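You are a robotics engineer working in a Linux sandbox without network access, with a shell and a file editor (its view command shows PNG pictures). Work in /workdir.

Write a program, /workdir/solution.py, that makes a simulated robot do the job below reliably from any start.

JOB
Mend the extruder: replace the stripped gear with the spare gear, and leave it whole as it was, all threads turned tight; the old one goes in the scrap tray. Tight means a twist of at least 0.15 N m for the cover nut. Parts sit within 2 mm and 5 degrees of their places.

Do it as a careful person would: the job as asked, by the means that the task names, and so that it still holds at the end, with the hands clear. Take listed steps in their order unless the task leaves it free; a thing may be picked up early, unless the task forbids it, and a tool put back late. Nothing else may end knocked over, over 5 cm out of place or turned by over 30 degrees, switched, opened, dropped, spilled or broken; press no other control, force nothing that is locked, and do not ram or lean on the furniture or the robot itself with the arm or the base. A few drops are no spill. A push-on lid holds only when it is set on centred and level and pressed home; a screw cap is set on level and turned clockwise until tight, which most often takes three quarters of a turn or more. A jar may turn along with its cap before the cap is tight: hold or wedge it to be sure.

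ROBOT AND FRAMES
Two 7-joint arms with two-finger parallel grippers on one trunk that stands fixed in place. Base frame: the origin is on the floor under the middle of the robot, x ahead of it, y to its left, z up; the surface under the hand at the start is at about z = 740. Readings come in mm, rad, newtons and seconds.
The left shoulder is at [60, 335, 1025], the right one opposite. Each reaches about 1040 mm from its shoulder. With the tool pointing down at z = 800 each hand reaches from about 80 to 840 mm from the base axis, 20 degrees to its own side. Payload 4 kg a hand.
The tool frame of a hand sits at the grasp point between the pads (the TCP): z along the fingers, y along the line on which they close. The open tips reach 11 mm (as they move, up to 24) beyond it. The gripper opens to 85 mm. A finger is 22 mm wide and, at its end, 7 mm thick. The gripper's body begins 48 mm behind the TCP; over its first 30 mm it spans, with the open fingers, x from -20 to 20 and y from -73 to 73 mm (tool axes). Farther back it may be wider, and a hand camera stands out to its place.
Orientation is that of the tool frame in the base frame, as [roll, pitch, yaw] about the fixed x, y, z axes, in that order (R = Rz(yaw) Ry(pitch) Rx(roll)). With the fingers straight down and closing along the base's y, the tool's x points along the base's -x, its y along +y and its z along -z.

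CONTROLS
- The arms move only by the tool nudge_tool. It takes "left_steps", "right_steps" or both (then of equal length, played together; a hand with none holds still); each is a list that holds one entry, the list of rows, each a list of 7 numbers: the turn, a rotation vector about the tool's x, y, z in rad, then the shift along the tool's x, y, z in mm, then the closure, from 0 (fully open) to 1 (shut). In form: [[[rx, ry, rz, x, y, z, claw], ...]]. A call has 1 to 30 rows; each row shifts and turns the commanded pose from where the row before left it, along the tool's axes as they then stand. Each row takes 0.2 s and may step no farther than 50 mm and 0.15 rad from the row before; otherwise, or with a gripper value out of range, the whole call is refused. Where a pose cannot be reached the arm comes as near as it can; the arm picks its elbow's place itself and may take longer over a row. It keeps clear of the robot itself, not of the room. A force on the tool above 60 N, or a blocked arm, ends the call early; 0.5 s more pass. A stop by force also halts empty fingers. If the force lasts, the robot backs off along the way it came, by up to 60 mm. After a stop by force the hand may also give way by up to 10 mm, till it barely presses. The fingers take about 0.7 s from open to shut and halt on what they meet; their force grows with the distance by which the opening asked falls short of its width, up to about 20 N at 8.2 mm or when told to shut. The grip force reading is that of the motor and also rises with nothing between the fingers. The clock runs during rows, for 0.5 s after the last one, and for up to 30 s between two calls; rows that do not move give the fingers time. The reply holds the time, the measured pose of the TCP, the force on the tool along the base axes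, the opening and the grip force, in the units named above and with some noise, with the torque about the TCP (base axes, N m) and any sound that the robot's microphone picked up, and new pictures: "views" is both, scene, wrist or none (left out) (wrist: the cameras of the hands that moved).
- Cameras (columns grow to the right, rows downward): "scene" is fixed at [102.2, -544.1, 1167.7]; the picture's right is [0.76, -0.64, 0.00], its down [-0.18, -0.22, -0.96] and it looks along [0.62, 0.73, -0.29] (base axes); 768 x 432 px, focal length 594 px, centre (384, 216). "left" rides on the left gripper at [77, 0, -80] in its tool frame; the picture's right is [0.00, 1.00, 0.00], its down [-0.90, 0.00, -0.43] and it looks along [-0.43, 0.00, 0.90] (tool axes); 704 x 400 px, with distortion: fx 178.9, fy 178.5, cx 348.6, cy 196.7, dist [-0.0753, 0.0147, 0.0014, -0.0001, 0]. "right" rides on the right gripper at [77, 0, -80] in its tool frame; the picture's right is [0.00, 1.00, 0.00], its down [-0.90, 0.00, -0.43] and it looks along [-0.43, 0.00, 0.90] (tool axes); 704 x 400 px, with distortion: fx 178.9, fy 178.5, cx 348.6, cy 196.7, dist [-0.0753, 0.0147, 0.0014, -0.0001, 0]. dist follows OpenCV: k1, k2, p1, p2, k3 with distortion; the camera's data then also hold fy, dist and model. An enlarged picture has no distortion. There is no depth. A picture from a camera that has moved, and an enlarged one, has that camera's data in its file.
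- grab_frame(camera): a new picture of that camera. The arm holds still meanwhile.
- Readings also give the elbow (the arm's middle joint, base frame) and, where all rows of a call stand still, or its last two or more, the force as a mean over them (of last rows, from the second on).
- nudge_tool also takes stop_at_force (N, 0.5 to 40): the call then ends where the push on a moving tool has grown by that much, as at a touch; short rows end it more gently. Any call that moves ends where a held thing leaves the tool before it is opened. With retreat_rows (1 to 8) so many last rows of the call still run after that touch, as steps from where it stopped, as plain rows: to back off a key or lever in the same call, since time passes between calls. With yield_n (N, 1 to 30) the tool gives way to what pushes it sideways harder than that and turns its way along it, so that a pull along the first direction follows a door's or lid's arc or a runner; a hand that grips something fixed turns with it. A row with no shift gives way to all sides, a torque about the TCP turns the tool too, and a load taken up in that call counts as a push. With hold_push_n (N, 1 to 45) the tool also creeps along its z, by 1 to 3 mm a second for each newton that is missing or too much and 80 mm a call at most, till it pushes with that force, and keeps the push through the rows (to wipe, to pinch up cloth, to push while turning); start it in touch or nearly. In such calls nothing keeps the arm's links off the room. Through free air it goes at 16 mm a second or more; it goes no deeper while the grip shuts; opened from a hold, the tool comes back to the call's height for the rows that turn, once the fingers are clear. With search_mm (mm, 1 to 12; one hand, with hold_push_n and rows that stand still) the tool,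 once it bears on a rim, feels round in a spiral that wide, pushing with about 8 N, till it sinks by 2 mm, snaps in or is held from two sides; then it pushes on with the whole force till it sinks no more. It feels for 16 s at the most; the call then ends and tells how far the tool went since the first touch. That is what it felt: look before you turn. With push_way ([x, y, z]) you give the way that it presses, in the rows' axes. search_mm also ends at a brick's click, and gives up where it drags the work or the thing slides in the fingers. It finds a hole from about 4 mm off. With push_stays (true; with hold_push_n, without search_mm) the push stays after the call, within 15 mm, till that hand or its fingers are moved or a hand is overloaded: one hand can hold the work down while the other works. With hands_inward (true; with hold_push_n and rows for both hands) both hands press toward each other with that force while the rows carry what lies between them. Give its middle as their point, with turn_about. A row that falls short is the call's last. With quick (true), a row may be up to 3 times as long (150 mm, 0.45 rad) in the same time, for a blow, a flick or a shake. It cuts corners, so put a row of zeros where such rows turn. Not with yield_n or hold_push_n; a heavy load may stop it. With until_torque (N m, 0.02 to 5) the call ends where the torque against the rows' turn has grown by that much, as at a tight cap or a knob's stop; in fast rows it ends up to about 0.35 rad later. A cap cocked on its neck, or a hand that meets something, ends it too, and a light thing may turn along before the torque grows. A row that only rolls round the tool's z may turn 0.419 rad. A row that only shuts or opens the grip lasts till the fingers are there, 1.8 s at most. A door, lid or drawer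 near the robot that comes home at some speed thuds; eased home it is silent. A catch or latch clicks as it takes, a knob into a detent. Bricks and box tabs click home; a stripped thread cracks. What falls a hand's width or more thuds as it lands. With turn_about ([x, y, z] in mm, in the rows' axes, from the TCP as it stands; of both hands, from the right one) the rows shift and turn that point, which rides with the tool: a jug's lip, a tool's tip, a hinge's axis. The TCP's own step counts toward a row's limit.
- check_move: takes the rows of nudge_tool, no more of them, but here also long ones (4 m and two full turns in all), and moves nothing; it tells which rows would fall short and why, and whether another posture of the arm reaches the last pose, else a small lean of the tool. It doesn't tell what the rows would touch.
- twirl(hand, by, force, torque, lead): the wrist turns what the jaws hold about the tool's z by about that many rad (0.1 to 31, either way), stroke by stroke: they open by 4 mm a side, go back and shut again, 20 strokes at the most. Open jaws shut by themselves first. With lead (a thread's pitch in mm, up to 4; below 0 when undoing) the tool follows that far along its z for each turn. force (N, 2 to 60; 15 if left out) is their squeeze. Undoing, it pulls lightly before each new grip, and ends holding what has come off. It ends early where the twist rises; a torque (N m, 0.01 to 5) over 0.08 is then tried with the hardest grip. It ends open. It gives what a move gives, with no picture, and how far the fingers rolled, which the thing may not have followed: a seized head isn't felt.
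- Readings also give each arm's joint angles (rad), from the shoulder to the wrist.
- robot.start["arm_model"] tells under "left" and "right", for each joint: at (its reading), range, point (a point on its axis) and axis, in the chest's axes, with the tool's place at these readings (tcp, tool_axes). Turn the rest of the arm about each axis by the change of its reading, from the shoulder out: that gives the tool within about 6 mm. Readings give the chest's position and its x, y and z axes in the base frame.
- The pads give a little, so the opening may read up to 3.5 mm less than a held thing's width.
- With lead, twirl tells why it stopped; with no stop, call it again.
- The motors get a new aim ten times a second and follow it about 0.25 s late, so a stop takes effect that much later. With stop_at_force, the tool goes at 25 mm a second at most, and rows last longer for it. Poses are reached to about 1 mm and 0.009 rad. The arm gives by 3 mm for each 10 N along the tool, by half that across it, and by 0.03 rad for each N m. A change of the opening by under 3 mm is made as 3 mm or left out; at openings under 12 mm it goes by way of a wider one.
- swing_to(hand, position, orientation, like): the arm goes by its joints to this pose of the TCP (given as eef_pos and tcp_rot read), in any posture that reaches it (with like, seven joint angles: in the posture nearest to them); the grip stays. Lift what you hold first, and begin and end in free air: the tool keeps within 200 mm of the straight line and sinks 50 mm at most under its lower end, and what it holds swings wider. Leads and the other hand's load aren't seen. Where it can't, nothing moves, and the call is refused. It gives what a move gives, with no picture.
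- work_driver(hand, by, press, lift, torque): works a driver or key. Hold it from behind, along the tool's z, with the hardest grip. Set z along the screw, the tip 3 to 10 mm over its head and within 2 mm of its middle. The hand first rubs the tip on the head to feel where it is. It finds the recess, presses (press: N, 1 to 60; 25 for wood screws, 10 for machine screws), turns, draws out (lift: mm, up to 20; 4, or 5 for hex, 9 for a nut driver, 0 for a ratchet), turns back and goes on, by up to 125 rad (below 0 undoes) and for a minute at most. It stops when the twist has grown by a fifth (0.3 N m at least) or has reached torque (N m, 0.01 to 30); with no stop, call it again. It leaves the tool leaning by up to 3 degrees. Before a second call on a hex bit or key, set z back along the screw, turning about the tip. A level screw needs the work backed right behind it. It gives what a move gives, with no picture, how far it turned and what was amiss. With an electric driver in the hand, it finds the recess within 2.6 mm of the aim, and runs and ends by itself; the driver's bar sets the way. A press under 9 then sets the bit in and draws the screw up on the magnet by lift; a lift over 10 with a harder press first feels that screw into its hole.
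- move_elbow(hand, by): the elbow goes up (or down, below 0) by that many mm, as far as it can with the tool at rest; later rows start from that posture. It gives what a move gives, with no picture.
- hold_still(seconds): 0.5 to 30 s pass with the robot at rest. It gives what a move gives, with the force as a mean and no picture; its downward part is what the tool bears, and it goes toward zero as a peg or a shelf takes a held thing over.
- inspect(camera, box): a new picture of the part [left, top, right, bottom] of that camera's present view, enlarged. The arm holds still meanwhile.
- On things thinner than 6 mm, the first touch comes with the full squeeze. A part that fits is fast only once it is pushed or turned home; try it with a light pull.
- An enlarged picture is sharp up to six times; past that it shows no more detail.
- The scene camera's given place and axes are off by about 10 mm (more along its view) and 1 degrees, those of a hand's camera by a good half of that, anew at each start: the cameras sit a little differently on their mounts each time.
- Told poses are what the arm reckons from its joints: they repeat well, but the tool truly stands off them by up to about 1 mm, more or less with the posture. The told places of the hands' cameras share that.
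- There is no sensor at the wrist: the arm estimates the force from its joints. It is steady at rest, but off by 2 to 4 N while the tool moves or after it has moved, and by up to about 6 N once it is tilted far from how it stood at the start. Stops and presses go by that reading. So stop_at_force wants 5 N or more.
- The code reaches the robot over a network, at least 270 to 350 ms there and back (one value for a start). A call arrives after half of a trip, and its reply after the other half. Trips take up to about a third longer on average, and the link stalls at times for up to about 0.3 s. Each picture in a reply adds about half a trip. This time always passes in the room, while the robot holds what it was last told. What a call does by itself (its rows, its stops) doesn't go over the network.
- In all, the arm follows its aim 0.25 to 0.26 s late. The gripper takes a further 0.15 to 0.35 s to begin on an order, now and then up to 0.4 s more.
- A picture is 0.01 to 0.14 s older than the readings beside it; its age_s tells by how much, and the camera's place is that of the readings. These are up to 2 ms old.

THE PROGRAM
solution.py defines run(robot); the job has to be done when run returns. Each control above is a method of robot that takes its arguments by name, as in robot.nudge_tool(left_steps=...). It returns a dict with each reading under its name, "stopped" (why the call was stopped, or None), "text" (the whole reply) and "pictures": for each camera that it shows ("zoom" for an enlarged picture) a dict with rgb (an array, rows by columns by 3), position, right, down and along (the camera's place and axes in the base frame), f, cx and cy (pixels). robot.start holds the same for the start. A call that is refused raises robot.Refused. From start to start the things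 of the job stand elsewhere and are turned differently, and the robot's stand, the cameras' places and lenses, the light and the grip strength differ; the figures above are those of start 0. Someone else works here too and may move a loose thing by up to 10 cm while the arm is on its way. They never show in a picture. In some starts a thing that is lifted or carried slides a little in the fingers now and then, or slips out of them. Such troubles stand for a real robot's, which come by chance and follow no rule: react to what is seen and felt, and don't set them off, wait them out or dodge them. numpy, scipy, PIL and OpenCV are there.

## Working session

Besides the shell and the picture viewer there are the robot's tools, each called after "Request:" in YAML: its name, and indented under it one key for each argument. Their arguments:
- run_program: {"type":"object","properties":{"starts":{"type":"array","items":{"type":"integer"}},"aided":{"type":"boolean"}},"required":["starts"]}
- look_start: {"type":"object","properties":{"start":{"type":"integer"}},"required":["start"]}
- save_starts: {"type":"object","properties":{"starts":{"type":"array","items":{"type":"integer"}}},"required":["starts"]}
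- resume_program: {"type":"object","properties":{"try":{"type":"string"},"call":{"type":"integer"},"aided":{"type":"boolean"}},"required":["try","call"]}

Start 0 reads:
clock: 0.0
left_eef_pos: [402.2, 223.5, 1127.0]
left_tcp_rot: [3.141, 0.0, -3.142]
left_contact_force: [0.0, 0.0, 0.0]
left_ft_torque: [0.0, 0.0, 0.0]
left_width: 85.3
left_gripper_force: 0.0
left_joint angles: [0.019, 0.119, -0.323, 1.478, 0.038, 1.55, 2.801]
left_elbow: [108.0, 335.2, 1443.1]
right_eef_pos: [421.0, -185.9, 1093.2]
right_tcp_rot: [-3.142, 0.002, 3.14]
right_contact_force: [0.0, 0.0, 0.0]
right_ft_torque: [0.0, 0.0, 0.0]
right_width: 85.3
right_gripper_force: 0.1
right_joint angles: [-0.367, 0.325, -1.03, 1.482, 0.278, 1.491, 2.478]
right_elbow: [177.1, -384.3, 1425.0]
chest position: [-0.1, -0.1, 1024.8]
chest axes: [[1.0, 0.0, 0.0], [0.0, 1.0, 0.0], [0.0, 0.0, 1.0]]
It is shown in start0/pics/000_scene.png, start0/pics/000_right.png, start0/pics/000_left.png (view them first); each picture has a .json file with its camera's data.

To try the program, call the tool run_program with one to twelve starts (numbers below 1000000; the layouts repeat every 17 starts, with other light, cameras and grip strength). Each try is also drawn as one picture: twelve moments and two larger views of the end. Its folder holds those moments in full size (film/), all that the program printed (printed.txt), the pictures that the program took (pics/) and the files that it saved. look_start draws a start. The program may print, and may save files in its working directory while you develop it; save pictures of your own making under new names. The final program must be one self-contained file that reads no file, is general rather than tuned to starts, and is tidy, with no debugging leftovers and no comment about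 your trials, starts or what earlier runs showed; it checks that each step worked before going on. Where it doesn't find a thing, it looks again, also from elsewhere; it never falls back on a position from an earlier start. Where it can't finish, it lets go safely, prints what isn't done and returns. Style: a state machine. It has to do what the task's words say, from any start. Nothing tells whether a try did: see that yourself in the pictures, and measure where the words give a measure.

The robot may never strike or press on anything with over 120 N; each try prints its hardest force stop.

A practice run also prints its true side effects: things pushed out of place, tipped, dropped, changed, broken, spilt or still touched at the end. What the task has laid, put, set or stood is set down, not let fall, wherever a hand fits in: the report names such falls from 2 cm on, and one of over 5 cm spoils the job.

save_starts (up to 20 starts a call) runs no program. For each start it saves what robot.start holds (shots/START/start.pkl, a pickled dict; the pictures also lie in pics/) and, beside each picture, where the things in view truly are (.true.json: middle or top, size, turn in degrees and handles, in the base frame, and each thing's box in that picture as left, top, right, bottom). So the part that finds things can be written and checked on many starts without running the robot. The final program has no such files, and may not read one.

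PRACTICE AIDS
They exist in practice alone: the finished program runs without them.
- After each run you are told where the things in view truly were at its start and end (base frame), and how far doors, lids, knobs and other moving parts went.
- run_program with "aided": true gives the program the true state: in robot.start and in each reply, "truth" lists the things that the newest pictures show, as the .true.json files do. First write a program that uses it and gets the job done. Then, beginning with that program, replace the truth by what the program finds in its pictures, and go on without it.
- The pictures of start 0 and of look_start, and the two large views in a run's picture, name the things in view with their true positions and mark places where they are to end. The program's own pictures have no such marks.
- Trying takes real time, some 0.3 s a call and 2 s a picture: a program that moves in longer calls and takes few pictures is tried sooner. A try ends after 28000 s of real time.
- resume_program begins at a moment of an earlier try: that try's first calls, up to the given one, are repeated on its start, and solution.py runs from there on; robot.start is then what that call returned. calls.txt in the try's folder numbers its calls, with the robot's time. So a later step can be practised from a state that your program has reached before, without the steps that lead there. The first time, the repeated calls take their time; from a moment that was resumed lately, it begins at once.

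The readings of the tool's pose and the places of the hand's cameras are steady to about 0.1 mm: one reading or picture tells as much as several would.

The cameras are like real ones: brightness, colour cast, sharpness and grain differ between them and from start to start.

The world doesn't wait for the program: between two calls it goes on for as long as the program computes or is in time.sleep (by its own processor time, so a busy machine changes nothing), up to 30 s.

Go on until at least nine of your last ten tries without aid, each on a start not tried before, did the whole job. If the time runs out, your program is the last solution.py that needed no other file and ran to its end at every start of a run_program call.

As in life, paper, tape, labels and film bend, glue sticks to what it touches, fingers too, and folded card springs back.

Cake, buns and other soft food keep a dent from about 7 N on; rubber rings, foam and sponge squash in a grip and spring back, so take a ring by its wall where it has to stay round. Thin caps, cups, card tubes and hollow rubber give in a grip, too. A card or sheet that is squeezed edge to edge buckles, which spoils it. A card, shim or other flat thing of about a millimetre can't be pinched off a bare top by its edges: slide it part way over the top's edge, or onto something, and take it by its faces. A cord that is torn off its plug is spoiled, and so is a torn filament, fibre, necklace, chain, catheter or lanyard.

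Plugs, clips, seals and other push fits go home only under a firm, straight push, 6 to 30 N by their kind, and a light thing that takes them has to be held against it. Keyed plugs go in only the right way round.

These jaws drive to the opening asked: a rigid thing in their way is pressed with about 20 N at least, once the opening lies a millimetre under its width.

```bash
cd /workdir; ls -laR . | head -50; cat start0/pics/*.json; nproc; python3 -V; pip list 2>/dev/null
```

```text
.:
total 16
drwxr-xr-x  4 agent agent 4096 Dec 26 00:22 .
drwxr-xr-x 22 root  root  4096 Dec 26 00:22 ..
drwxr-xr-x  2 agent agent 4096 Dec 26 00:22 pics
drwxr-xr-x  3 agent agent 4096 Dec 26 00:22 start0

./pics:
total 8
drwxr-xr-x 2 agent agent 4096 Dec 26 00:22 .
drwxr-xr-x 4 agent agent 4096 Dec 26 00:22 ..

./start0:
total 12
drwxr-xr-x 3 agent agent 4096 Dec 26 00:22 .
drwxr-xr-x 4 agent agent 4096 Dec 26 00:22 ..
drwxr-xr-x 2 agent agent 4096 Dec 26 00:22 pics

./start0/pics:
total 1044
drwxr-xr-x 2 agent agent   4096 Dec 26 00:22 .
drwxr-xr-x 3 agent agent   4096 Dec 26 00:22 ..
-rw-r--r-- 1 agent agent    269 Jan  1  1970 000_left.json
-rw-r--r-- 1 agent agent 351074 Jan  1  1970 000_left.png
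-rw-r--r-- 1 agent agent    273 Jan  1  1970 000_right.json
-rw-r--r-- 1 agent agent 306783 Jan  1  1970 000_right.png
-rw-r--r-- 1 agent agent    197 Jan  1  1970 000_scene.json
-rw-r--r-- 1 agent agent 387189 Jan  1  1970 000_scene.png
{"position": [324.3, 223.4, 1207.9], "right": [0.001, 1.0, 0.0014], "down": [0.903, -0.0015, 0.4297], "along": [0.4297, 0.0008, -0.903], "f": 178.9, "cx": 348.6, "cy": 196.7, "fy": 178.5, "dist": [-0.0753, 0.0147, 0.0014, -0.0001, 0], "model": "radial", "age_s": 0.093}{"position": [343.5, -187.4, 1173.7], "right": [0.0021, 1.0, 0.0019], "down": [0.9023, -0.0027, 0.4311], "along": [0.4312, 0.0007, -0.9023], "f": 178.9, "cx": 348.6, "cy": 196.7, "fy": 178.5, "dist": [-0.0753, 0.0147, 0.0014, -0.0001, 0], "model": "radial", "age_s": 0.102}{"position": [102.2, -544.1, 1167.7], "right": [0.7646, -0.6445, 0.0], "down": [-0.1839, -0.2181, -0.9584], "along": [0.6177, 0.7328, -0.2853], "f": 593.5, "cx": 384.0, "cy": 216.0, "age_s": 0.096}2
Python 3.13.15
```

View /workdir/start0/pics/000_scene.png

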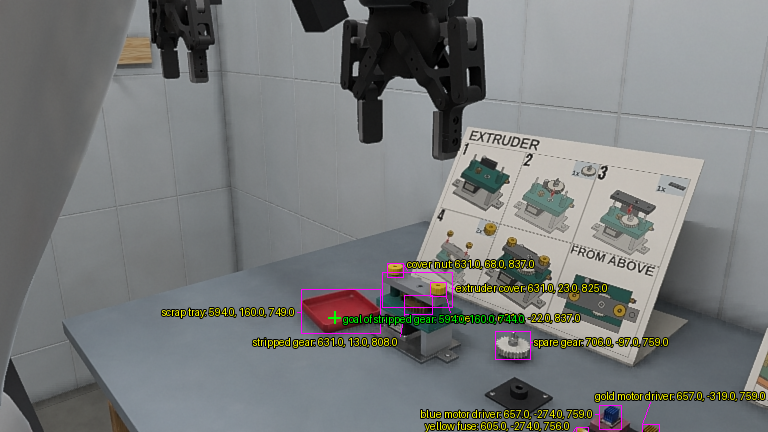

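View /workdir/start0/pics/000_right.png

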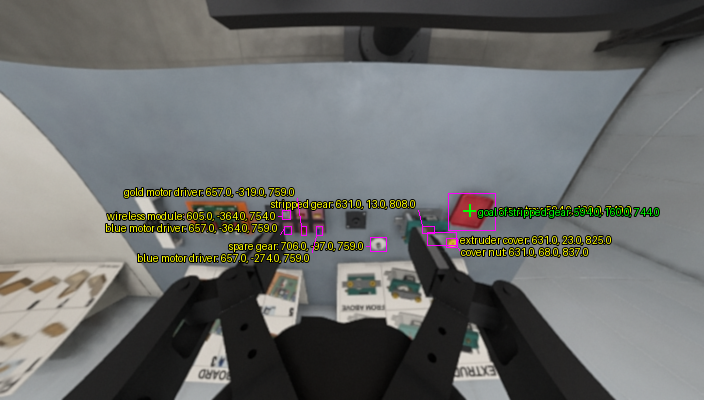

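View /workdir/start0/pics/000_left.png

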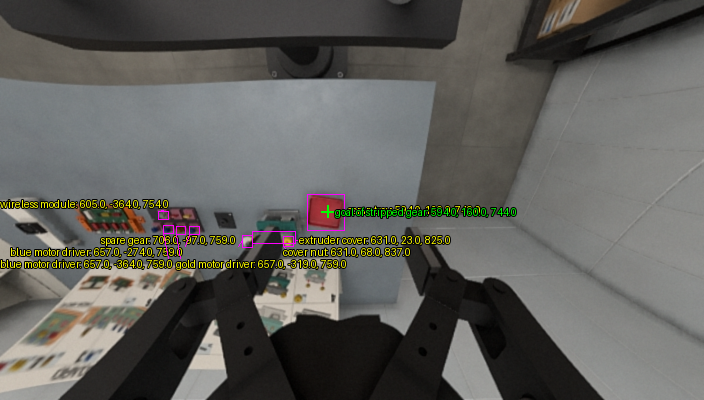

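Request:
save_starts:
  starts: [0,1,2,3,4,5,6,7,8,9,10,11,12,13,14,15,16]

```text
shots/0: start.pkl, pics/000_scene.true.json, pics/000_right.true.json, pics/000_left.true.json
shots/1: start.pkl, pics/000_scene.true.json, pics/000_right.true.json, pics/000_left.true.json
shots/2: start.pkl, pics/000_scene.true.json, pics/000_right.true.json, pics/000_left.true.json
shots/3: start.pkl, pics/000_scene.true.json, pics/000_right.true.json, pics/000_left.true.json
shots/4: start.pkl, pics/000_scene.true.json, pics/000_right.true.json, pics/000_left.true.json
shots/5: start.pkl, pics/000_scene.true.json, pics/000_right.true.json, pics/000_left.true.json
shots/6: start.pkl, pics/000_scene.true.json, pics/000_right.true.json, pics/000_left.true.json
shots/7: start.pkl, pics/000_scene.true.json, pics/000_right.true.json, pics/000_left.true.json
shots/8: start.pkl, pics/000_scene.true.json, pics/000_right.true.json, pics/000_left.true.json
shots/9: start.pkl, pics/000_scene.true.json, pics/000_right.true.json, pics/000_left.true.json
shots/10: start.pkl, pics/000_scene.true.json, pics/000_right.true.json, pics/000_left.true.json
shots/11: start.pkl, pics/000_scene.true.json, pics/000_right.true.json, pics/000_left.true.json
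shots/12: start.pkl, pics/000_scene.true.json, pics/000_right.true.json, pics/000_left.true.json
shots/13: start.pkl, pics/000_scene.true.json, pics/000_right.true.json, pics/000_left.true.json
shots/14: start.pkl, pics/000_scene.true.json, pics/000_right.true.json, pics/000_left.true.json
shots/15: start.pkl, pics/000_scene.true.json, pics/000_right.true.json, pics/000_left.true.json
shots/16: start.pkl, pics/000_scene.true.json, pics/000_right.true.json, pics/000_left.true.json
```

```bash
cd /workdir; ls -R shots | head -40; for f in shots/0/pics/*.true.json; do echo $f; cat $f; echo; done; python3 -c "
import numpy, scipy, cv2, PIL; print(numpy.__version__, scipy.__version__, cv2.__version__, PIL.__version__)
import pickle
s=pickle.load(open('shots/0/start.pkl','rb'))
for k,v in s.items():
    if k=='pictures':
        for c,p in v.items(): print(c,{a:(b if a!='rgb' else b.shape) for a,b in p.items()})
    else: print(k,v)
"; free -g
```

```text
shots:
0
1
10
11
12
13
14
15
16
2
3
4
5
6
7
8
9

shots/0:
pics
start.pkl

shots/0/pics:
000_left.json
000_left.png
000_left.true.json
000_right.json
000_right.png
000_right.true.json
000_scene.json
000_scene.png
000_scene.true.json

shots/1:
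pics
start.pkl

shots/1/pics:
000_left.json
shots/0/pics/000_left.true.json
{"time_s": 0.0, "things": [{"name": "spare gear", "centre": [706.0, -97.0, 759.0], "size": [48.0, 47.0, 38.0], "yaw": -147.0, "tilt": 0, "foot_top_z": [740.0, 778.0], "box": [242, 235, 252, 247]}, {"name": "extruder cover", "centre": [631.0, 23.0, 825.0], "size": [112.0, 32.0, 10.0], "yaw": -90.0, "tilt": 0, "foot_top_z": [820.0, 830.0], "box": [252, 231, 295, 243]}, {"name": "cover nut", "centre": [631.0, 68.0, 837.0], "size": [22.0, 22.0, 14.0], "yaw": -90.0, "tilt": 0, "foot_top_z": [830.0, 844.0], "box": [283, 236, 293, 246]}, {"name": "cover nut", "centre": [631.0, -22.0, 837.0], "size": [22.0, 22.0, 14.0], "yaw": -90.0, "tilt": 0, "foot_top_z": [830.0, 844.0]}, {"name": "stripped gear", "centre": [631.0, 13.0, 808.0], "size": [48.0, 47.0, 38.0], "yaw": -84.0, "tilt": 0, "foot_top_z": [789.0, 827.0]}, {"name": "scrap tray", "top": [594.0, 160.0, 744.0], "size": [92.0, 92.0], "yaw": -10.0}, {"name": "yellow fuse", "centre": [605.0, -274.0, 756.0], "size": [19.0, 5.0, 19.0], "yaw": -90.0, "tilt": 0, "foot_top_z": [747.0, 765.0]}, {"name": "blue motor driver", "centre": [657.0, -274.0, 759.0], "size": [15.0, 20.0, 23.0], "yaw": -90.0, "tilt": 0, "foot_top_z": [747.0, 770.0], "box": [189, 226, 199, 234]}, {"name": "wireless module", "centre": [605.0, -364.0, 754.0], "size": [20.0, 25.0, 14.0], "yaw": -90.0, "tilt": 0, "foot_top_z": [747.0, 761.0], "box": [158, 211, 168, 219]}, {"name": "gold motor driver", "centre": [657.0, -319.0, 759.0], "size": [15.0, 20.0, 23.0], "yaw": -90.0, "tilt": 0, "foot_top_z": [747.0, 770.0], "box": [176, 226, 185, 234]}, {"name": "scrap tray", "centre": [594.0, 160.0, 749.0], "size": [100.0, 100.0, 18.0], "yaw": 170.0, "tilt": 0, "foot_top_z": [740.0, 758.0], "box":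 [307, 194, 344, 230]}, {"name": "blue motor driver", "centre": [657.0, -364.0, 759.0], "size": [15.0, 20.0, 23.0], "yaw": -90.0, "tilt": 0, "foot_top_z": [747.0, 770.0], "box": [163, 225, 173, 233]}]}
shots/0/pics/000_right.true.json
{"time_s": 0.0, "things": [{"name": "spare gear", "centre": [706.0, -97.0, 759.0], "size": [48.0, 47.0, 38.0], "yaw": -147.0, "tilt": 0, "foot_top_z": [740.0, 778.0], "box": [370, 237, 386, 251]}, {"name": "extruder cover", "centre": [631.0, 23.0, 825.0], "size": [112.0, 32.0, 10.0], "yaw": -90.0, "tilt": 0, "foot_top_z": [820.0, 830.0], "box": [427, 232, 456, 245]}, {"name": "cover nut", "centre": [631.0, 68.0, 837.0], "size": [22.0, 22.0, 14.0], "yaw": -90.0, "tilt": 0, "foot_top_z": [830.0, 844.0], "box": [446, 238, 457, 247]}, {"name": "cover nut", "centre": [631.0, -22.0, 837.0], "size": [22.0, 22.0, 14.0], "yaw": -90.0, "tilt": 0, "foot_top_z": [830.0, 844.0]}, {"name": "stripped gear", "centre": [631.0, 13.0, 808.0], "size": [48.0, 47.0, 38.0], "yaw": -84.0, "tilt": 0, "foot_top_z": [789.0, 827.0], "box": [422, 226, 434, 233]}, {"name": "scrap tray", "top": [594.0, 160.0, 744.0], "size": [92.0, 92.0], "yaw": -10.0}, {"name": "yellow fuse", "centre": [605.0, -274.0, 756.0], "size": [19.0, 5.0, 19.0], "yaw": -90.0, "tilt": 0, "foot_top_z": [747.0, 765.0]}, {"name": "blue motor driver", "centre": [657.0, -274.0, 759.0], "size": [15.0, 20.0, 23.0], "yaw": -90.0, "tilt": 0, "foot_top_z": [747.0, 770.0], "box": [316, 226, 322, 235]}, {"name": "wireless module", "centre": [605.0, -364.0, 754.0], "size": [20.0, 25.0, 14.0], "yaw": -90.0, "tilt": 0, "foot_top_z": [747.0, 761.0], "box": [282, 210, 290, 219]}, {"name": "gold motor driver", "centre": [657.0, -319.0, 759.0], "size": [15.0, 20.0, 23.0], "yaw": -90.0, "tilt": 0, "foot_top_z": [747.0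, 770.0], "box": [301, 226, 306, 235]}, {"name": "scrap tray", "centre": [594.0, 160.0, 749.0], "size": [100.0, 100.0, 18.0], "yaw": 170.0, "tilt": 0, "foot_top_z": [740.0, 758.0], "box": [448, 193, 495, 230]}, {"name": "blue motor driver", "centre": [657.0, -364.0, 759.0], "size": [15.0, 20.0, 23.0], "yaw": -90.0, "tilt": 0, "foot_top_z": [747.0, 770.0], "box": [284, 226, 291, 234]}]}
shots/0/pics/000_scene.true.json
{"time_s": 0.0, "things": [{"name": "spare gear", "centre": [706.0, -97.0, 759.0], "size": [48.0, 47.0, 38.0], "yaw": -147.0, "tilt": 0, "foot_top_z": [740.0, 778.0], "box": [495, 331, 530, 359]}, {"name": "extruder cover", "centre": [631.0, 23.0, 825.0], "size": [112.0, 32.0, 10.0], "yaw": -90.0, "tilt": 0, "foot_top_z": [820.0, 830.0], "box": [382, 272, 452, 307]}, {"name": "cover nut", "centre": [631.0, 68.0, 837.0], "size": [22.0, 22.0, 14.0], "yaw": -90.0, "tilt": 0, "foot_top_z": [830.0, 844.0], "box": [387, 263, 403, 277]}, {"name": "cover nut", "centre": [631.0, -22.0, 837.0], "size": [22.0, 22.0, 14.0], "yaw": -90.0, "tilt": 0, "foot_top_z": [830.0, 844.0], "box": [430, 282, 446, 296]}, {"name": "stripped gear", "centre": [631.0, 13.0, 808.0], "size": [48.0, 47.0, 38.0], "yaw": -84.0, "tilt": 0, "foot_top_z": [789.0, 827.0], "box": [404, 295, 432, 314]}, {"name": "scrap tray", "top": [594.0, 160.0, 744.0], "size": [92.0, 92.0], "yaw": -10.0}, {"name": "yellow fuse", "centre": [605.0, -274.0, 756.0], "size": [19.0, 5.0, 19.0], "yaw": -90.0, "tilt": 0, "foot_top_z": [747.0, 765.0], "box": [576, 427, 588, 432]}, {"name": "blue motor driver", "centre": [657.0, -274.0, 759.0], "size": [15.0, 20.0, 23.0], "yaw": -90.0, "tilt": 0, "foot_top_z": [747.0, 770.0], "box": [599, 405, 621, 429]}, {"name": "wireless module", "centre": [605.0, -364.0, 754.0], "size":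 [20.0, 25.0, 14.0], "yaw": -90.0, "tilt": 0, "foot_top_z": [747.0, 761.0]}, {"name": "gold motor driver", "centre": [657.0, -319.0, 759.0], "size": [15.0, 20.0, 23.0], "yaw": -90.0, "tilt": 0, "foot_top_z": [747.0, 770.0], "box": [642, 424, 659, 432]}, {"name": "scrap tray", "centre": [594.0, 160.0, 749.0], "size": [100.0, 100.0, 18.0], "yaw": 170.0, "tilt": 0, "foot_top_z": [740.0, 758.0], "box": [301, 289, 380, 333]}, {"name": "blue motor driver", "centre": [657.0, -364.0, 759.0], "size": [15.0, 20.0, 23.0], "yaw": -90.0, "tilt": 0, "foot_top_z": [747.0, 770.0]}]}
2.3.5 1.16.1 4.12.0 12.3.0
stopped None
text clock: 0.0
left_eef_pos: [402.2, 223.5, 1127.0]
left_tcp_rot: [3.141, 0.0, -3.142]
left_contact_force: [0.0, 0.0, 0.0]
left_ft_torque: [0.0, 0.0, 0.0]
left_width: 85.3
left_gripper_force: 0.0
left_joint angles: [0.019, 0.119, -0.323, 1.478, 0.038, 1.55, 2.801]
left_elbow: [108.0, 335.2, 1443.1]
right_eef_pos: [421.0, -185.9, 1093.2]
right_tcp_rot: [-3.142, 0.002, 3.14]
right_contact_force: [0.0, 0.0, 0.0]
right_ft_torque: [0.0, 0.0, 0.0]
right_width: 85.3
right_gripper_force: 0.1
right_joint angles: [-0.367, 0.325, -1.03, 1.482, 0.278, 1.491, 2.478]
right_elbow: [177.1, -384.3, 1425.0]
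chest position: [-0.1, -0.1, 1024.8]
chest axes: [[1.0, 0.0, 0.0], [0.0, 1.0, 0.0], [0.0, 0.0, 1.0]]
clock 0.0
left_eef_pos [402.2, 223.5, 1127.0]
left_tcp_rot [3.141, 0.0, -3.142]
left_contact_force [0.0, 0.0, 0.0]
left_ft_torque [0.0, 0.0, 0.0]
left_width 85.3
left_gripper_force 0.0
left_joint angles [0.019, 0.119, -0.323, 1.478, 0.038, 1.55, 2.801]
left_elbow [108.0, 335.2, 1443.1]
right_eef_pos [421.0, -185.9, 1093.2]
right_tcp_rot [-3.142, 0.002, 3.14]
right_contact_force [0.0, 0.0, 0.0]
right_ft_torque [0.0, 0.0, 0.0]
right_width 85.3
right_gripper_force 0.1
right_joint angles [-0.367, 0.325, -1.03, 1.482, 0.278, 1.491, 2.478]
right_elbow [177.1, -384.3, 1425.0]
chest position [-0.1, -0.1, 1024.8]
chest axes [[1.0, 0.0, 0.0], [0.0, 1.0, 0.0], [0.0, 0.0, 1.0]]
scene {'position': array([ 102.2, -544.1, 1167.7]), 'right': array([ 0.7646, -0.6445,  0.    ]), 'down': array([-0.1839, -0.2181, -0.9584]), 'along': array([ 0.6177,  0.7328, -0.2853]), 'f': 593.5, 'cx': 384.0, 'cy': 216.0, 'age_s': 0.096, 'rgb': (432, 768, 3)}
right {'position': array([ 343.5, -187.4, 1173.7]), 'right': array([0.0021, 1.    , 0.0019]), 'down': array([ 0.9023, -0.0027,  0.4311]), 'along': array([ 4.312e-01,  7.000e-04, -9.023e-01]), 'f': 178.9, 'cx': 348.6, 'cy': 196.7, 'fy': 178.5, 'dist': array([-0.0753,  0.0147,  0.0014, -0.0001,  0.    ]), 'model': 'radial', 'age_s': 0.102, 'rgb': (400, 704, 3)}
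left {'position': array([ 324.3,  223.4, 1207.9]), 'right': array([0.001 , 1.    , 0.0014]), 'down': array([ 0.903 , -0.0015,  0.4297]), 'along': array([ 4.297e-01,  8.000e-04, -9.030e-01]), 'f': 178.9, 'cx': 348.6, 'cy': 196.7, 'fy': 178.5, 'dist': array([-0.0753,  0.0147,  0.0014, -0.0001,  0.    ]), 'model': 'radial', 'age_s': 0.093, 'rgb': (400, 704, 3)}
arm_model {'left': {'at': [0.0185, 0.11886, -0.32358, 1.47899, 0.03787, 1.55003, 2.8009], 'range': [[-3.05433, 3.05433], [-2.19911, 2.19911], [-3.05433, 3.05433], [0.03491, 2.53073], [-3.05433, 3.05433], [-2.04204, 2.04204], [-3.05433, 3.05433]], 'point': [[60.0, 330.0, -128.4], [60.1, 335.4, 0.0], [85.2, 341.3, 208.9], [108.0, 334.8, 418.0], [302.3, 259.2, 413.9], [402.1, 223.6, 411.7], [402.0, 223.5, 244.2]], 'axis': [[0.0, 0.0, -1.0], [0.0184, 0.9998, 0.0], [0.1186, -0.0022, 0.9929], [0.3331, 0.9421, -0.0377], [0.9423, -0.334, -0.0209], [0.3341, 0.9425, 0.0001], [-0.0001, 0.0002, -1.0]], 'slides': [False, False, False, False, False, False, False], 'tcp': [402.0, 223.5, 102.2], 'tool_axes': [[-1.0, -0.0001, 0.0001], [-0.0001, 1.0, 0.0002], [-0.0001, 0.0002, -1.0]]}, 'right': {'at': [-0.36669, 0.32393, -1.03009, 1.48144, 0.27803, 1.49034, 2.47837], 'range': [[-3.05433, 3.05433], [-2.19911, 2.19911], [-3.05433, 3.05433], [0.03491, 2.53073], [-3.05433, 3.05433], [-2.04204, 2.04204], [-3.05433, 3.05433]], 'point': [[60.0, -330.0, -128.4], [58.1, -335.0, 0.0], [118.3, -365.0, 199.4], [177.1, -384.0, 400.6], [337.4, -251.4, 386.0], [420.5, -186.3, 377.7], [420.8, -186.1, 210.2]], 'axis': [[0.0, 0.0, 1.0], [0.3585, 0.9335, 0.0], [-0.2971, 0.1141, -0.948], [-0.5743, 0.7719, 0.2728], [-0.7863, -0.6128, 0.0786], [-0.6148, 0.7887, -0.0008], [-0.0019, -0.0005, 1.0]], 'slides': [False, False, False, False, False, False, False],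 'tcp': [421.0, -186.0, 68.2], 'tool_axes': [[-1.0, 0.0012, -0.0019], [0.0012, 1.0, 0.0005], [0.0019, 0.0005, -1.0]]}}
               total        used        free      shared  buff/cache   available
Mem:               3           0           3           0           0           3
Swap:              0           0           0
```

```bash
cd /workdir; mkdir -p dev; cat > dev/a.py <<'E'
import json,pickle,numpy as np,cv2
for s in range(17):
    T={}
    print('---',s)
    seen=set()
    for c in ['scene','left','right']:
        for t in json.load(open(f'shots/{s}/pics/000_{c}.true.json'))['things']:
            k=(t['name'],tuple(t.get('centre',t.get('top'))))
            if k in seen or 'top' in t: continue
            seen.add(k)
            if any(w in t['name'] for w in ['gear','cover','tray']): print('  ',t['name'],t['centre'],t['size'],t['yaw'],t['foot_top_z'])
    print('   others',sorted({k[0] for k in seen if not any(w in k[0] for w in ['gear','cover','tray'])}))
    st=pickle.load(open(f'shots/{s}/start.pkl','rb'))
    print('  ',st['left_eef_pos'],st['right_eef_pos'],st['chest position'],st['pictures']['scene']['position'],st['pictures']['scene']['along'])
for c in ['scene','left','right']:
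    ims=[cv2.imread(f'shots/{s}/pics/000_{c}.png') for s in range(17)]
    for j,(a,b) in enumerate([(0,6),(6,12),(12,17)]):
        L=ims[a:b]
        while len(L)<6: L.append(L[0]*0)
        cv2.imwrite(f'dev/m_{c}{j}.png',np.vstack([np.hstack(L[i:i+2]) for i in (0,2,4)]))
E
python3 dev/a.py
```

```text
--- 0
   spare gear [706.0, -97.0, 759.0] [48.0, 47.0, 38.0] -147.0 [740.0, 778.0]
   extruder cover [631.0, 23.0, 825.0] [112.0, 32.0, 10.0] -90.0 [820.0, 830.0]
   cover nut [631.0, 68.0, 837.0] [22.0, 22.0, 14.0] -90.0 [830.0, 844.0]
   cover nut [631.0, -22.0, 837.0] [22.0, 22.0, 14.0] -90.0 [830.0, 844.0]
   stripped gear [631.0, 13.0, 808.0] [48.0, 47.0, 38.0] -84.0 [789.0, 827.0]
   scrap tray [594.0, 160.0, 749.0] [100.0, 100.0, 18.0] 170.0 [740.0, 758.0]
   others ['blue motor driver', 'gold motor driver', 'wireless module', 'yellow fuse']
   [402.2, 223.5, 1127.0] [421.0, -185.9, 1093.2] [-0.1, -0.1, 1024.8] [ 102.2 -544.1 1167.7] [ 0.6177  0.7328 -0.2853]
--- 1
   spare gear [605.0, -215.0, 759.0] [48.0, 47.0, 38.0] 43.0 [740.0, 778.0]
   extruder cover [581.0, -76.0, 825.0] [112.0, 32.0, 10.0] -90.0 [820.0, 830.0]
   cover nut [581.0, -31.0, 837.0] [22.0, 22.0, 14.0] -90.0 [830.0, 844.0]
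   cover nut [581.0, -121.0, 837.0] [22.0, 22.0, 14.0] -90.0 [830.0, 844.0]
   stripped gear [581.0, -86.0, 808.0] [48.0, 47.0, 38.0] -84.0 [789.0, 827.0]
   scrap tray [561.0, 58.0, 749.0] [100.0, 100.0, 18.0] -92.0 [740.0, 758.0]
   others ['blue motor driver', 'extruder leaflet', 'red fuse', 'yellow fuse']
   [445.3, 115.0, 1070.2] [415.0, -198.6, 1122.3] [0.1, -0.0, 1024.7] [  132.1 -1056.4  1098.6] [ 0.3508  0.9238 -0.1532]
--- 2
   spare gear [706.0, -243.0, 759.0] [48.0, 47.0, 38.0] 172.0 [740.0, 778.0]
   extruder cover [631.0, -126.0, 825.0] [112.0, 32.0, 10.0] -90.0 [820.0, 830.0]
   cover nut [631.0, -81.0, 837.0] [22.0, 22.0, 14.0] -90.0 [830.0, 844.0]
   cover nut [631.0, -171.0, 837.0] [22.0, 22.0, 14.0] -90.0 [830.0, 844.0]
   stripped gear [631.0, -136.0, 808.0] [48.0, 47.0, 38.0] -84.0 [789.0, 827.0]
   scrap tray [631.0, 89.0, 749.0] [100.0, 100.0, 18.0] -90.0 [740.0, 758.0]
   others ['blue motor driver', 'gold motor driver', 'red fuse', 'wireless module']
   [455.9, 61.0, 1130.8] [457.3, -294.0, 1040.3] [-0.1, -0.0, 1025.1] [ 108.  -612.4 1177.2] [ 0.6378  0.7047 -0.3107]
--- 3
   spare gear [665.0, 32.0, 759.0] [48.0, 47.0, 38.0] -109.0 [740.0, 778.0]
   extruder cover [681.0, -76.0, 825.0] [112.0, 32.0, 10.0] -90.0 [820.0, 830.0]
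   cover nut [681.0, -31.0, 837.0] [22.0, 22.0, 14.0] -90.0 [830.0, 844.0]
   cover nut [681.0, -121.0, 837.0] [22.0, 22.0, 14.0] -90.0 [830.0, 844.0]
   stripped gear [681.0, -86.0, 808.0] [48.0, 47.0, 38.0] -84.0 [789.0, 827.0]
   scrap tray [681.0, 139.0, 749.0] [100.0, 100.0, 18.0] -90.0 [740.0, 758.0]
   others ['yellow fuse']
   [438.0, 138.3, 1049.4] [429.8, -163.9, 1075.2] [-0.1, -0.1, 1025.1] [ 611.2  721.4 1121.2] [ 0.0212 -0.957  -0.2892]
--- 4
   spare gear [790.0, -192.0, 759.0] [48.0, 47.0, 38.0] 173.0 [740.0, 778.0]
   extruder cover [681.0, -26.0, 825.0] [112.0, 32.0, 10.0] -90.0 [820.0, 830.0]
   cover nut [681.0, 19.0, 837.0] [22.0, 22.0, 14.0] -90.0 [830.0, 844.0]
   cover nut [681.0, -71.0, 837.0] [22.0, 22.0, 14.0] -90.0 [830.0, 844.0]
   stripped gear [681.0, -36.0, 808.0] [48.0, 47.0, 38.0] -84.0 [789.0, 827.0]
   scrap tray [725.0, 103.0, 749.0] [100.0, 100.0, 18.0] 116.0 [740.0, 758.0]
   others []
   [443.9, 119.9, 1095.5] [422.9, -179.7, 1108.6] [-0.1, -0.1, 1024.9] [ 193.7 -572.4 1230.9] [ 0.5806  0.7266 -0.3672]
--- 5
   spare gear [707.0, -247.0, 759.0] [48.0, 47.0, 38.0] -8.0 [740.0, 778.0]
   extruder cover [631.0, -76.0, 825.0] [112.0, 32.0, 10.0] -90.0 [820.0, 830.0]
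   cover nut [631.0, -31.0, 837.0] [22.0, 22.0, 14.0] -90.0 [830.0, 844.0]
   cover nut [631.0, -121.0, 837.0] [22.0, 22.0, 14.0] -90.0 [830.0, 844.0]
   stripped gear [631.0, -86.0, 808.0] [48.0, 47.0, 38.0] -84.0 [789.0, 827.0]
   scrap tray [631.0, 139.0, 749.0] [100.0, 100.0, 18.0] -90.0 [740.0, 758.0]
   others ['blue motor driver', 'red fuse', 'yellow fuse']
   [447.6, 104.9, 1089.8] [405.6, -215.2, 1092.6] [0.2, 0.2, 1024.7] [   4.8 -895.6 1334.6] [ 0.5229  0.7697 -0.3662]
--- 6
   spare gear [623.0, -120.0, 759.0] [48.0, 47.0, 38.0] 135.0 [740.0, 778.0]
   extruder cover [631.0, -26.0, 825.0] [112.0, 32.0, 10.0] -90.0 [820.0, 830.0]
   cover nut [631.0, 19.0, 837.0] [22.0, 22.0, 14.0] -90.0 [830.0, 844.0]
   cover nut [631.0, -71.0, 837.0] [22.0, 22.0, 14.0] -90.0 [830.0, 844.0]
   stripped gear [631.0, -36.0, 808.0] [48.0, 47.0, 38.0] -84.0 [789.0, 827.0]
   scrap tray [658.0, 100.0, 749.0] [100.0, 100.0, 18.0] -18.0 [740.0, 758.0]
   others ['blue motor driver', 'gold motor driver', 'red fuse', 'wireless module', 'yellow fuse']
   [431.3, 159.0, 1065.9] [424.7, -175.4, 1088.3] [-0.0, 0.0, 1024.7] [ 288.9  644.6 1101.8] [ 0.3957 -0.8834 -0.2511]
--- 7
   spare gear [399.0, 96.0, 759.0] [48.0, 47.0, 38.0] -85.0 [740.0, 778.0]
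   extruder cover [581.0, 74.0, 825.0] [112.0, 32.0, 10.0] -90.0 [820.0, 830.0]
   cover nut [581.0, 119.0, 837.0] [22.0, 22.0, 14.0] -90.0 [830.0, 844.0]
   cover nut [581.0, 29.0, 837.0] [22.0, 22.0, 14.0] -90.0 [830.0, 844.0]
   stripped gear [581.0, 64.0, 808.0] [48.0, 47.0, 38.0] -84.0 [789.0, 827.0]
   scrap tray [581.0, 289.0, 749.0] [100.0, 100.0, 18.0] -90.0 [740.0, 758.0]
   others ['blue motor driver', 'extruder leaflet', 'gold motor driver', 'red fuse', 'wireless module', 'yellow fuse']
   [489.6, 391.9, 1036.8] [453.4, -76.3, 1051.3] [0.0, -0.1, 1024.7] [ 197.  -570.6 1234.3] [ 0.3676  0.8437 -0.3911]
--- 8
   spare gear [707.0, 11.0, 759.0] [48.0, 47.0, 38.0] -39.0 [740.0, 778.0]
   extruder cover [631.0, -26.0, 825.0] [112.0, 32.0, 10.0] -90.0 [820.0, 830.0]
   cover nut [631.0, 19.0, 837.0] [22.0, 22.0, 14.0] -90.0 [830.0, 844.0]
   cover nut [631.0, -71.0, 837.0] [22.0, 22.0, 14.0] -90.0 [830.0, 844.0]
   stripped gear [631.0, -36.0, 808.0] [48.0, 47.0, 38.0] -84.0 [789.0, 827.0]
   scrap tray [649.0, 112.0, 749.0] [100.0, 100.0, 18.0] -88.0 [740.0, 758.0]
   others ['blue motor driver', 'gold motor driver', 'red fuse', 'wireless module', 'yellow fuse']
   [429.8, 165.9, 1085.0] [427.5, -168.6, 1070.4] [0.0, 0.0, 1024.9] [ 300.   647.7 1238.9] [ 0.3998 -0.8216 -0.4064]
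--- 9
   spare gear [687.0, -120.0, 759.0] [48.0, 47.0, 38.0] -24.0 [740.0, 778.0]
   extruder cover [631.0, -26.0, 825.0] [112.0, 32.0, 10.0] -90.0 [820.0, 830.0]
   cover nut [631.0, 19.0, 837.0] [22.0, 22.0, 14.0] -90.0 [830.0, 844.0]
   cover nut [631.0, -71.0, 837.0] [22.0, 22.0, 14.0] -90.0 [830.0, 844.0]
   stripped gear [631.0, -36.0, 808.0] [48.0, 47.0, 38.0] -84.0 [789.0, 827.0]
   scrap tray [631.0, 189.0, 749.0] [100.0, 100.0, 18.0] -90.0 [740.0, 758.0]
   others ['blue motor driver']
   [441.2, 130.1, 1101.9] [413.6, -200.8, 1116.4] [0.0, 0.1, 1024.8] [ 323.7 -719.7 1079.8] [ 0.389   0.9022 -0.1864]
--- 10
   spare gear [524.0, 112.0, 759.0] [48.0, 47.0, 38.0] 4.0 [740.0, 778.0]
   extruder cover [681.0, 23.0, 825.0] [112.0, 32.0, 10.0] -90.0 [820.0, 830.0]
   cover nut [681.0, 68.0, 837.0] [22.0, 22.0, 14.0] -90.0 [830.0, 844.0]
   cover nut [681.0, -22.0, 837.0] [22.0, 22.0, 14.0] -90.0 [830.0, 844.0]
   stripped gear [681.0, 13.0, 808.0] [48.0, 47.0, 38.0] -84.0 [789.0, 827.0]
   scrap tray [634.0, 153.0, 749.0] [100.0, 100.0, 18.0] -162.0 [740.0, 758.0]
   others ['blue motor driver', 'red fuse', 'yellow fuse']
   [508.0, 270.4, 1034.3] [439.7, -134.8, 1093.7] [0.1, -0.0, 1024.8] [ 154.9 -621.4 1091.3] [ 0.5254  0.8345 -0.1659]
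--- 11
   spare gear [505.0, 56.0, 759.0] [48.0, 47.0, 38.0] -10.0 [740.0, 778.0]
   extruder cover [631.0, 24.0, 825.0] [112.0, 32.0, 10.0] -90.0 [820.0, 830.0]
   cover nut [631.0, 69.0, 837.0] [22.0, 22.0, 14.0] -90.0 [830.0, 844.0]
   cover nut [631.0, -21.0, 837.0] [22.0, 22.0, 14.0] -90.0 [830.0, 844.0]
   stripped gear [631.0, 14.0, 808.0] [48.0, 47.0, 38.0] -84.0 [789.0, 827.0]
   scrap tray [631.0, 239.0, 749.0] [100.0, 100.0, 18.0] -90.0 [740.0, 758.0]
   others ['blue motor driver', 'gold motor driver', 'red fuse', 'wireless module', 'yellow fuse']
   [408.3, 211.3, 1114.0] [449.4, -98.6, 1083.1] [-0.1, 0.0, 1024.9] [ 219.8  788.  1195.4] [ 0.3737 -0.8621 -0.3422]
--- 12
   spare gear [551.0, -32.0, 759.0] [48.0, 47.0, 38.0] -99.0 [740.0, 778.0]
   extruder cover [681.0, -76.0, 825.0] [112.0, 32.0, 10.0] -90.0 [820.0, 830.0]
   cover nut [681.0, -31.0, 837.0] [22.0, 22.0, 14.0] -90.0 [830.0, 844.0]
   cover nut [681.0, -121.0, 837.0] [22.0, 22.0, 14.0] -90.0 [830.0, 844.0]
   stripped gear [681.0, -86.0, 808.0] [48.0, 47.0, 38.0] -84.0 [789.0, 827.0]
   scrap tray [681.0, 139.0, 749.0] [100.0, 100.0, 18.0] -90.0 [740.0, 758.0]
   others ['blue motor driver', 'gold motor driver', 'red fuse', 'wireless module', 'yellow fuse']
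   [497.5, 219.9, 1055.0] [473.5, -267.4, 1053.1] [-0.1, -0.0, 1024.8] [  68.5  610.4 1087.4] [ 0.5719 -0.7945 -0.204 ]
--- 13
   spare gear [492.0, -105.0, 759.0] [48.0, 47.0, 38.0] -142.0 [740.0, 778.0]
   extruder cover [681.0, -26.0, 825.0] [112.0, 32.0, 10.0] -90.0 [820.0, 830.0]
   cover nut [681.0, 19.0, 837.0] [22.0, 22.0, 14.0] -90.0 [830.0, 844.0]
   cover nut [681.0, -71.0, 837.0] [22.0, 22.0, 14.0] -90.0 [830.0, 844.0]
   stripped gear [681.0, -36.0, 808.0] [48.0, 47.0, 38.0] -84.0 [789.0, 827.0]
   others ['yellow fuse']
   [435.9, 146.1, 1087.0] [425.6, -174.2, 1098.9] [0.0, 0.1, 1025.0] [ 162.6  642.2 1268.2] [ 0.453  -0.7986 -0.3962]
--- 14
   spare gear [470.0, -69.0, 759.0] [48.0, 47.0, 38.0] 162.0 [740.0, 778.0]
   extruder cover [631.0, 24.0, 825.0] [112.0, 32.0, 10.0] -90.0 [820.0, 830.0]
   cover nut [631.0, 69.0, 837.0] [22.0, 22.0, 14.0] -90.0 [830.0, 844.0]
   cover nut [631.0, -21.0, 837.0] [22.0, 22.0, 14.0] -90.0 [830.0, 844.0]
   stripped gear [631.0, 14.0, 808.0] [48.0, 47.0, 38.0] -84.0 [789.0, 827.0]
   scrap tray [631.0, 239.0, 749.0] [100.0, 100.0, 18.0] -90.0 [740.0, 758.0]
   others ['blue motor driver', 'red fuse', 'wireless module', 'yellow fuse']
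   [499.8, 212.9, 1061.5] [423.4, -179.3, 1122.6] [-0.1, 0.1, 1024.6] [ 129.3 -720.6 1141.8] [ 0.4978  0.8322 -0.2443]
--- 15
   spare gear [698.0, -148.0, 759.0] [48.0, 47.0, 38.0] -94.0 [740.0, 778.0]
   extruder cover [631.0, -26.0, 825.0] [112.0, 32.0, 10.0] -90.0 [820.0, 830.0]
   cover nut [631.0, 19.0, 837.0] [22.0, 22.0, 14.0] -90.0 [830.0, 844.0]
   cover nut [631.0, -71.0, 837.0] [22.0, 22.0, 14.0] -90.0 [830.0, 844.0]
   stripped gear [631.0, -36.0, 808.0] [48.0, 47.0, 38.0] -84.0 [789.0, 827.0]
   scrap tray [631.0, 189.0, 749.0] [100.0, 100.0, 18.0] -90.0 [740.0, 758.0]
   others ['blue motor driver', 'red fuse', 'yellow fuse']
   [510.9, 183.1, 1048.8] [410.4, -207.8, 1116.4] [-0.1, 0.1, 1024.8] [ -19.8 -852.  1351.6] [ 0.5486  0.7527 -0.3641]
--- 16
   spare gear [392.0, -244.0, 759.0] [48.0, 47.0, 38.0] -178.0 [740.0, 778.0]
   extruder cover [581.0, -77.0, 825.0] [112.0, 32.0, 10.0] -90.0 [820.0, 830.0]
   cover nut [581.0, -32.0, 837.0] [22.0, 22.0, 14.0] -90.0 [830.0, 844.0]
   cover nut [581.0, -122.0, 837.0] [22.0, 22.0, 14.0] -90.0 [830.0, 844.0]
   stripped gear [581.0, -87.0, 808.0] [48.0, 47.0, 38.0] -84.0 [789.0, 827.0]
   scrap tray [581.0, 139.0, 749.0] [100.0, 100.0, 18.0] -90.0 [740.0, 758.0]
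   others ['blue motor driver', 'gold motor driver', 'red fuse', 'yellow fuse']
   [432.9, 154.8, 1053.2] [402.5, -222.5, 1108.3] [-0.1, 0.1, 1024.9] [ 464.3  768.2 1237.9] [ 0.0627 -0.9176 -0.3925]
```

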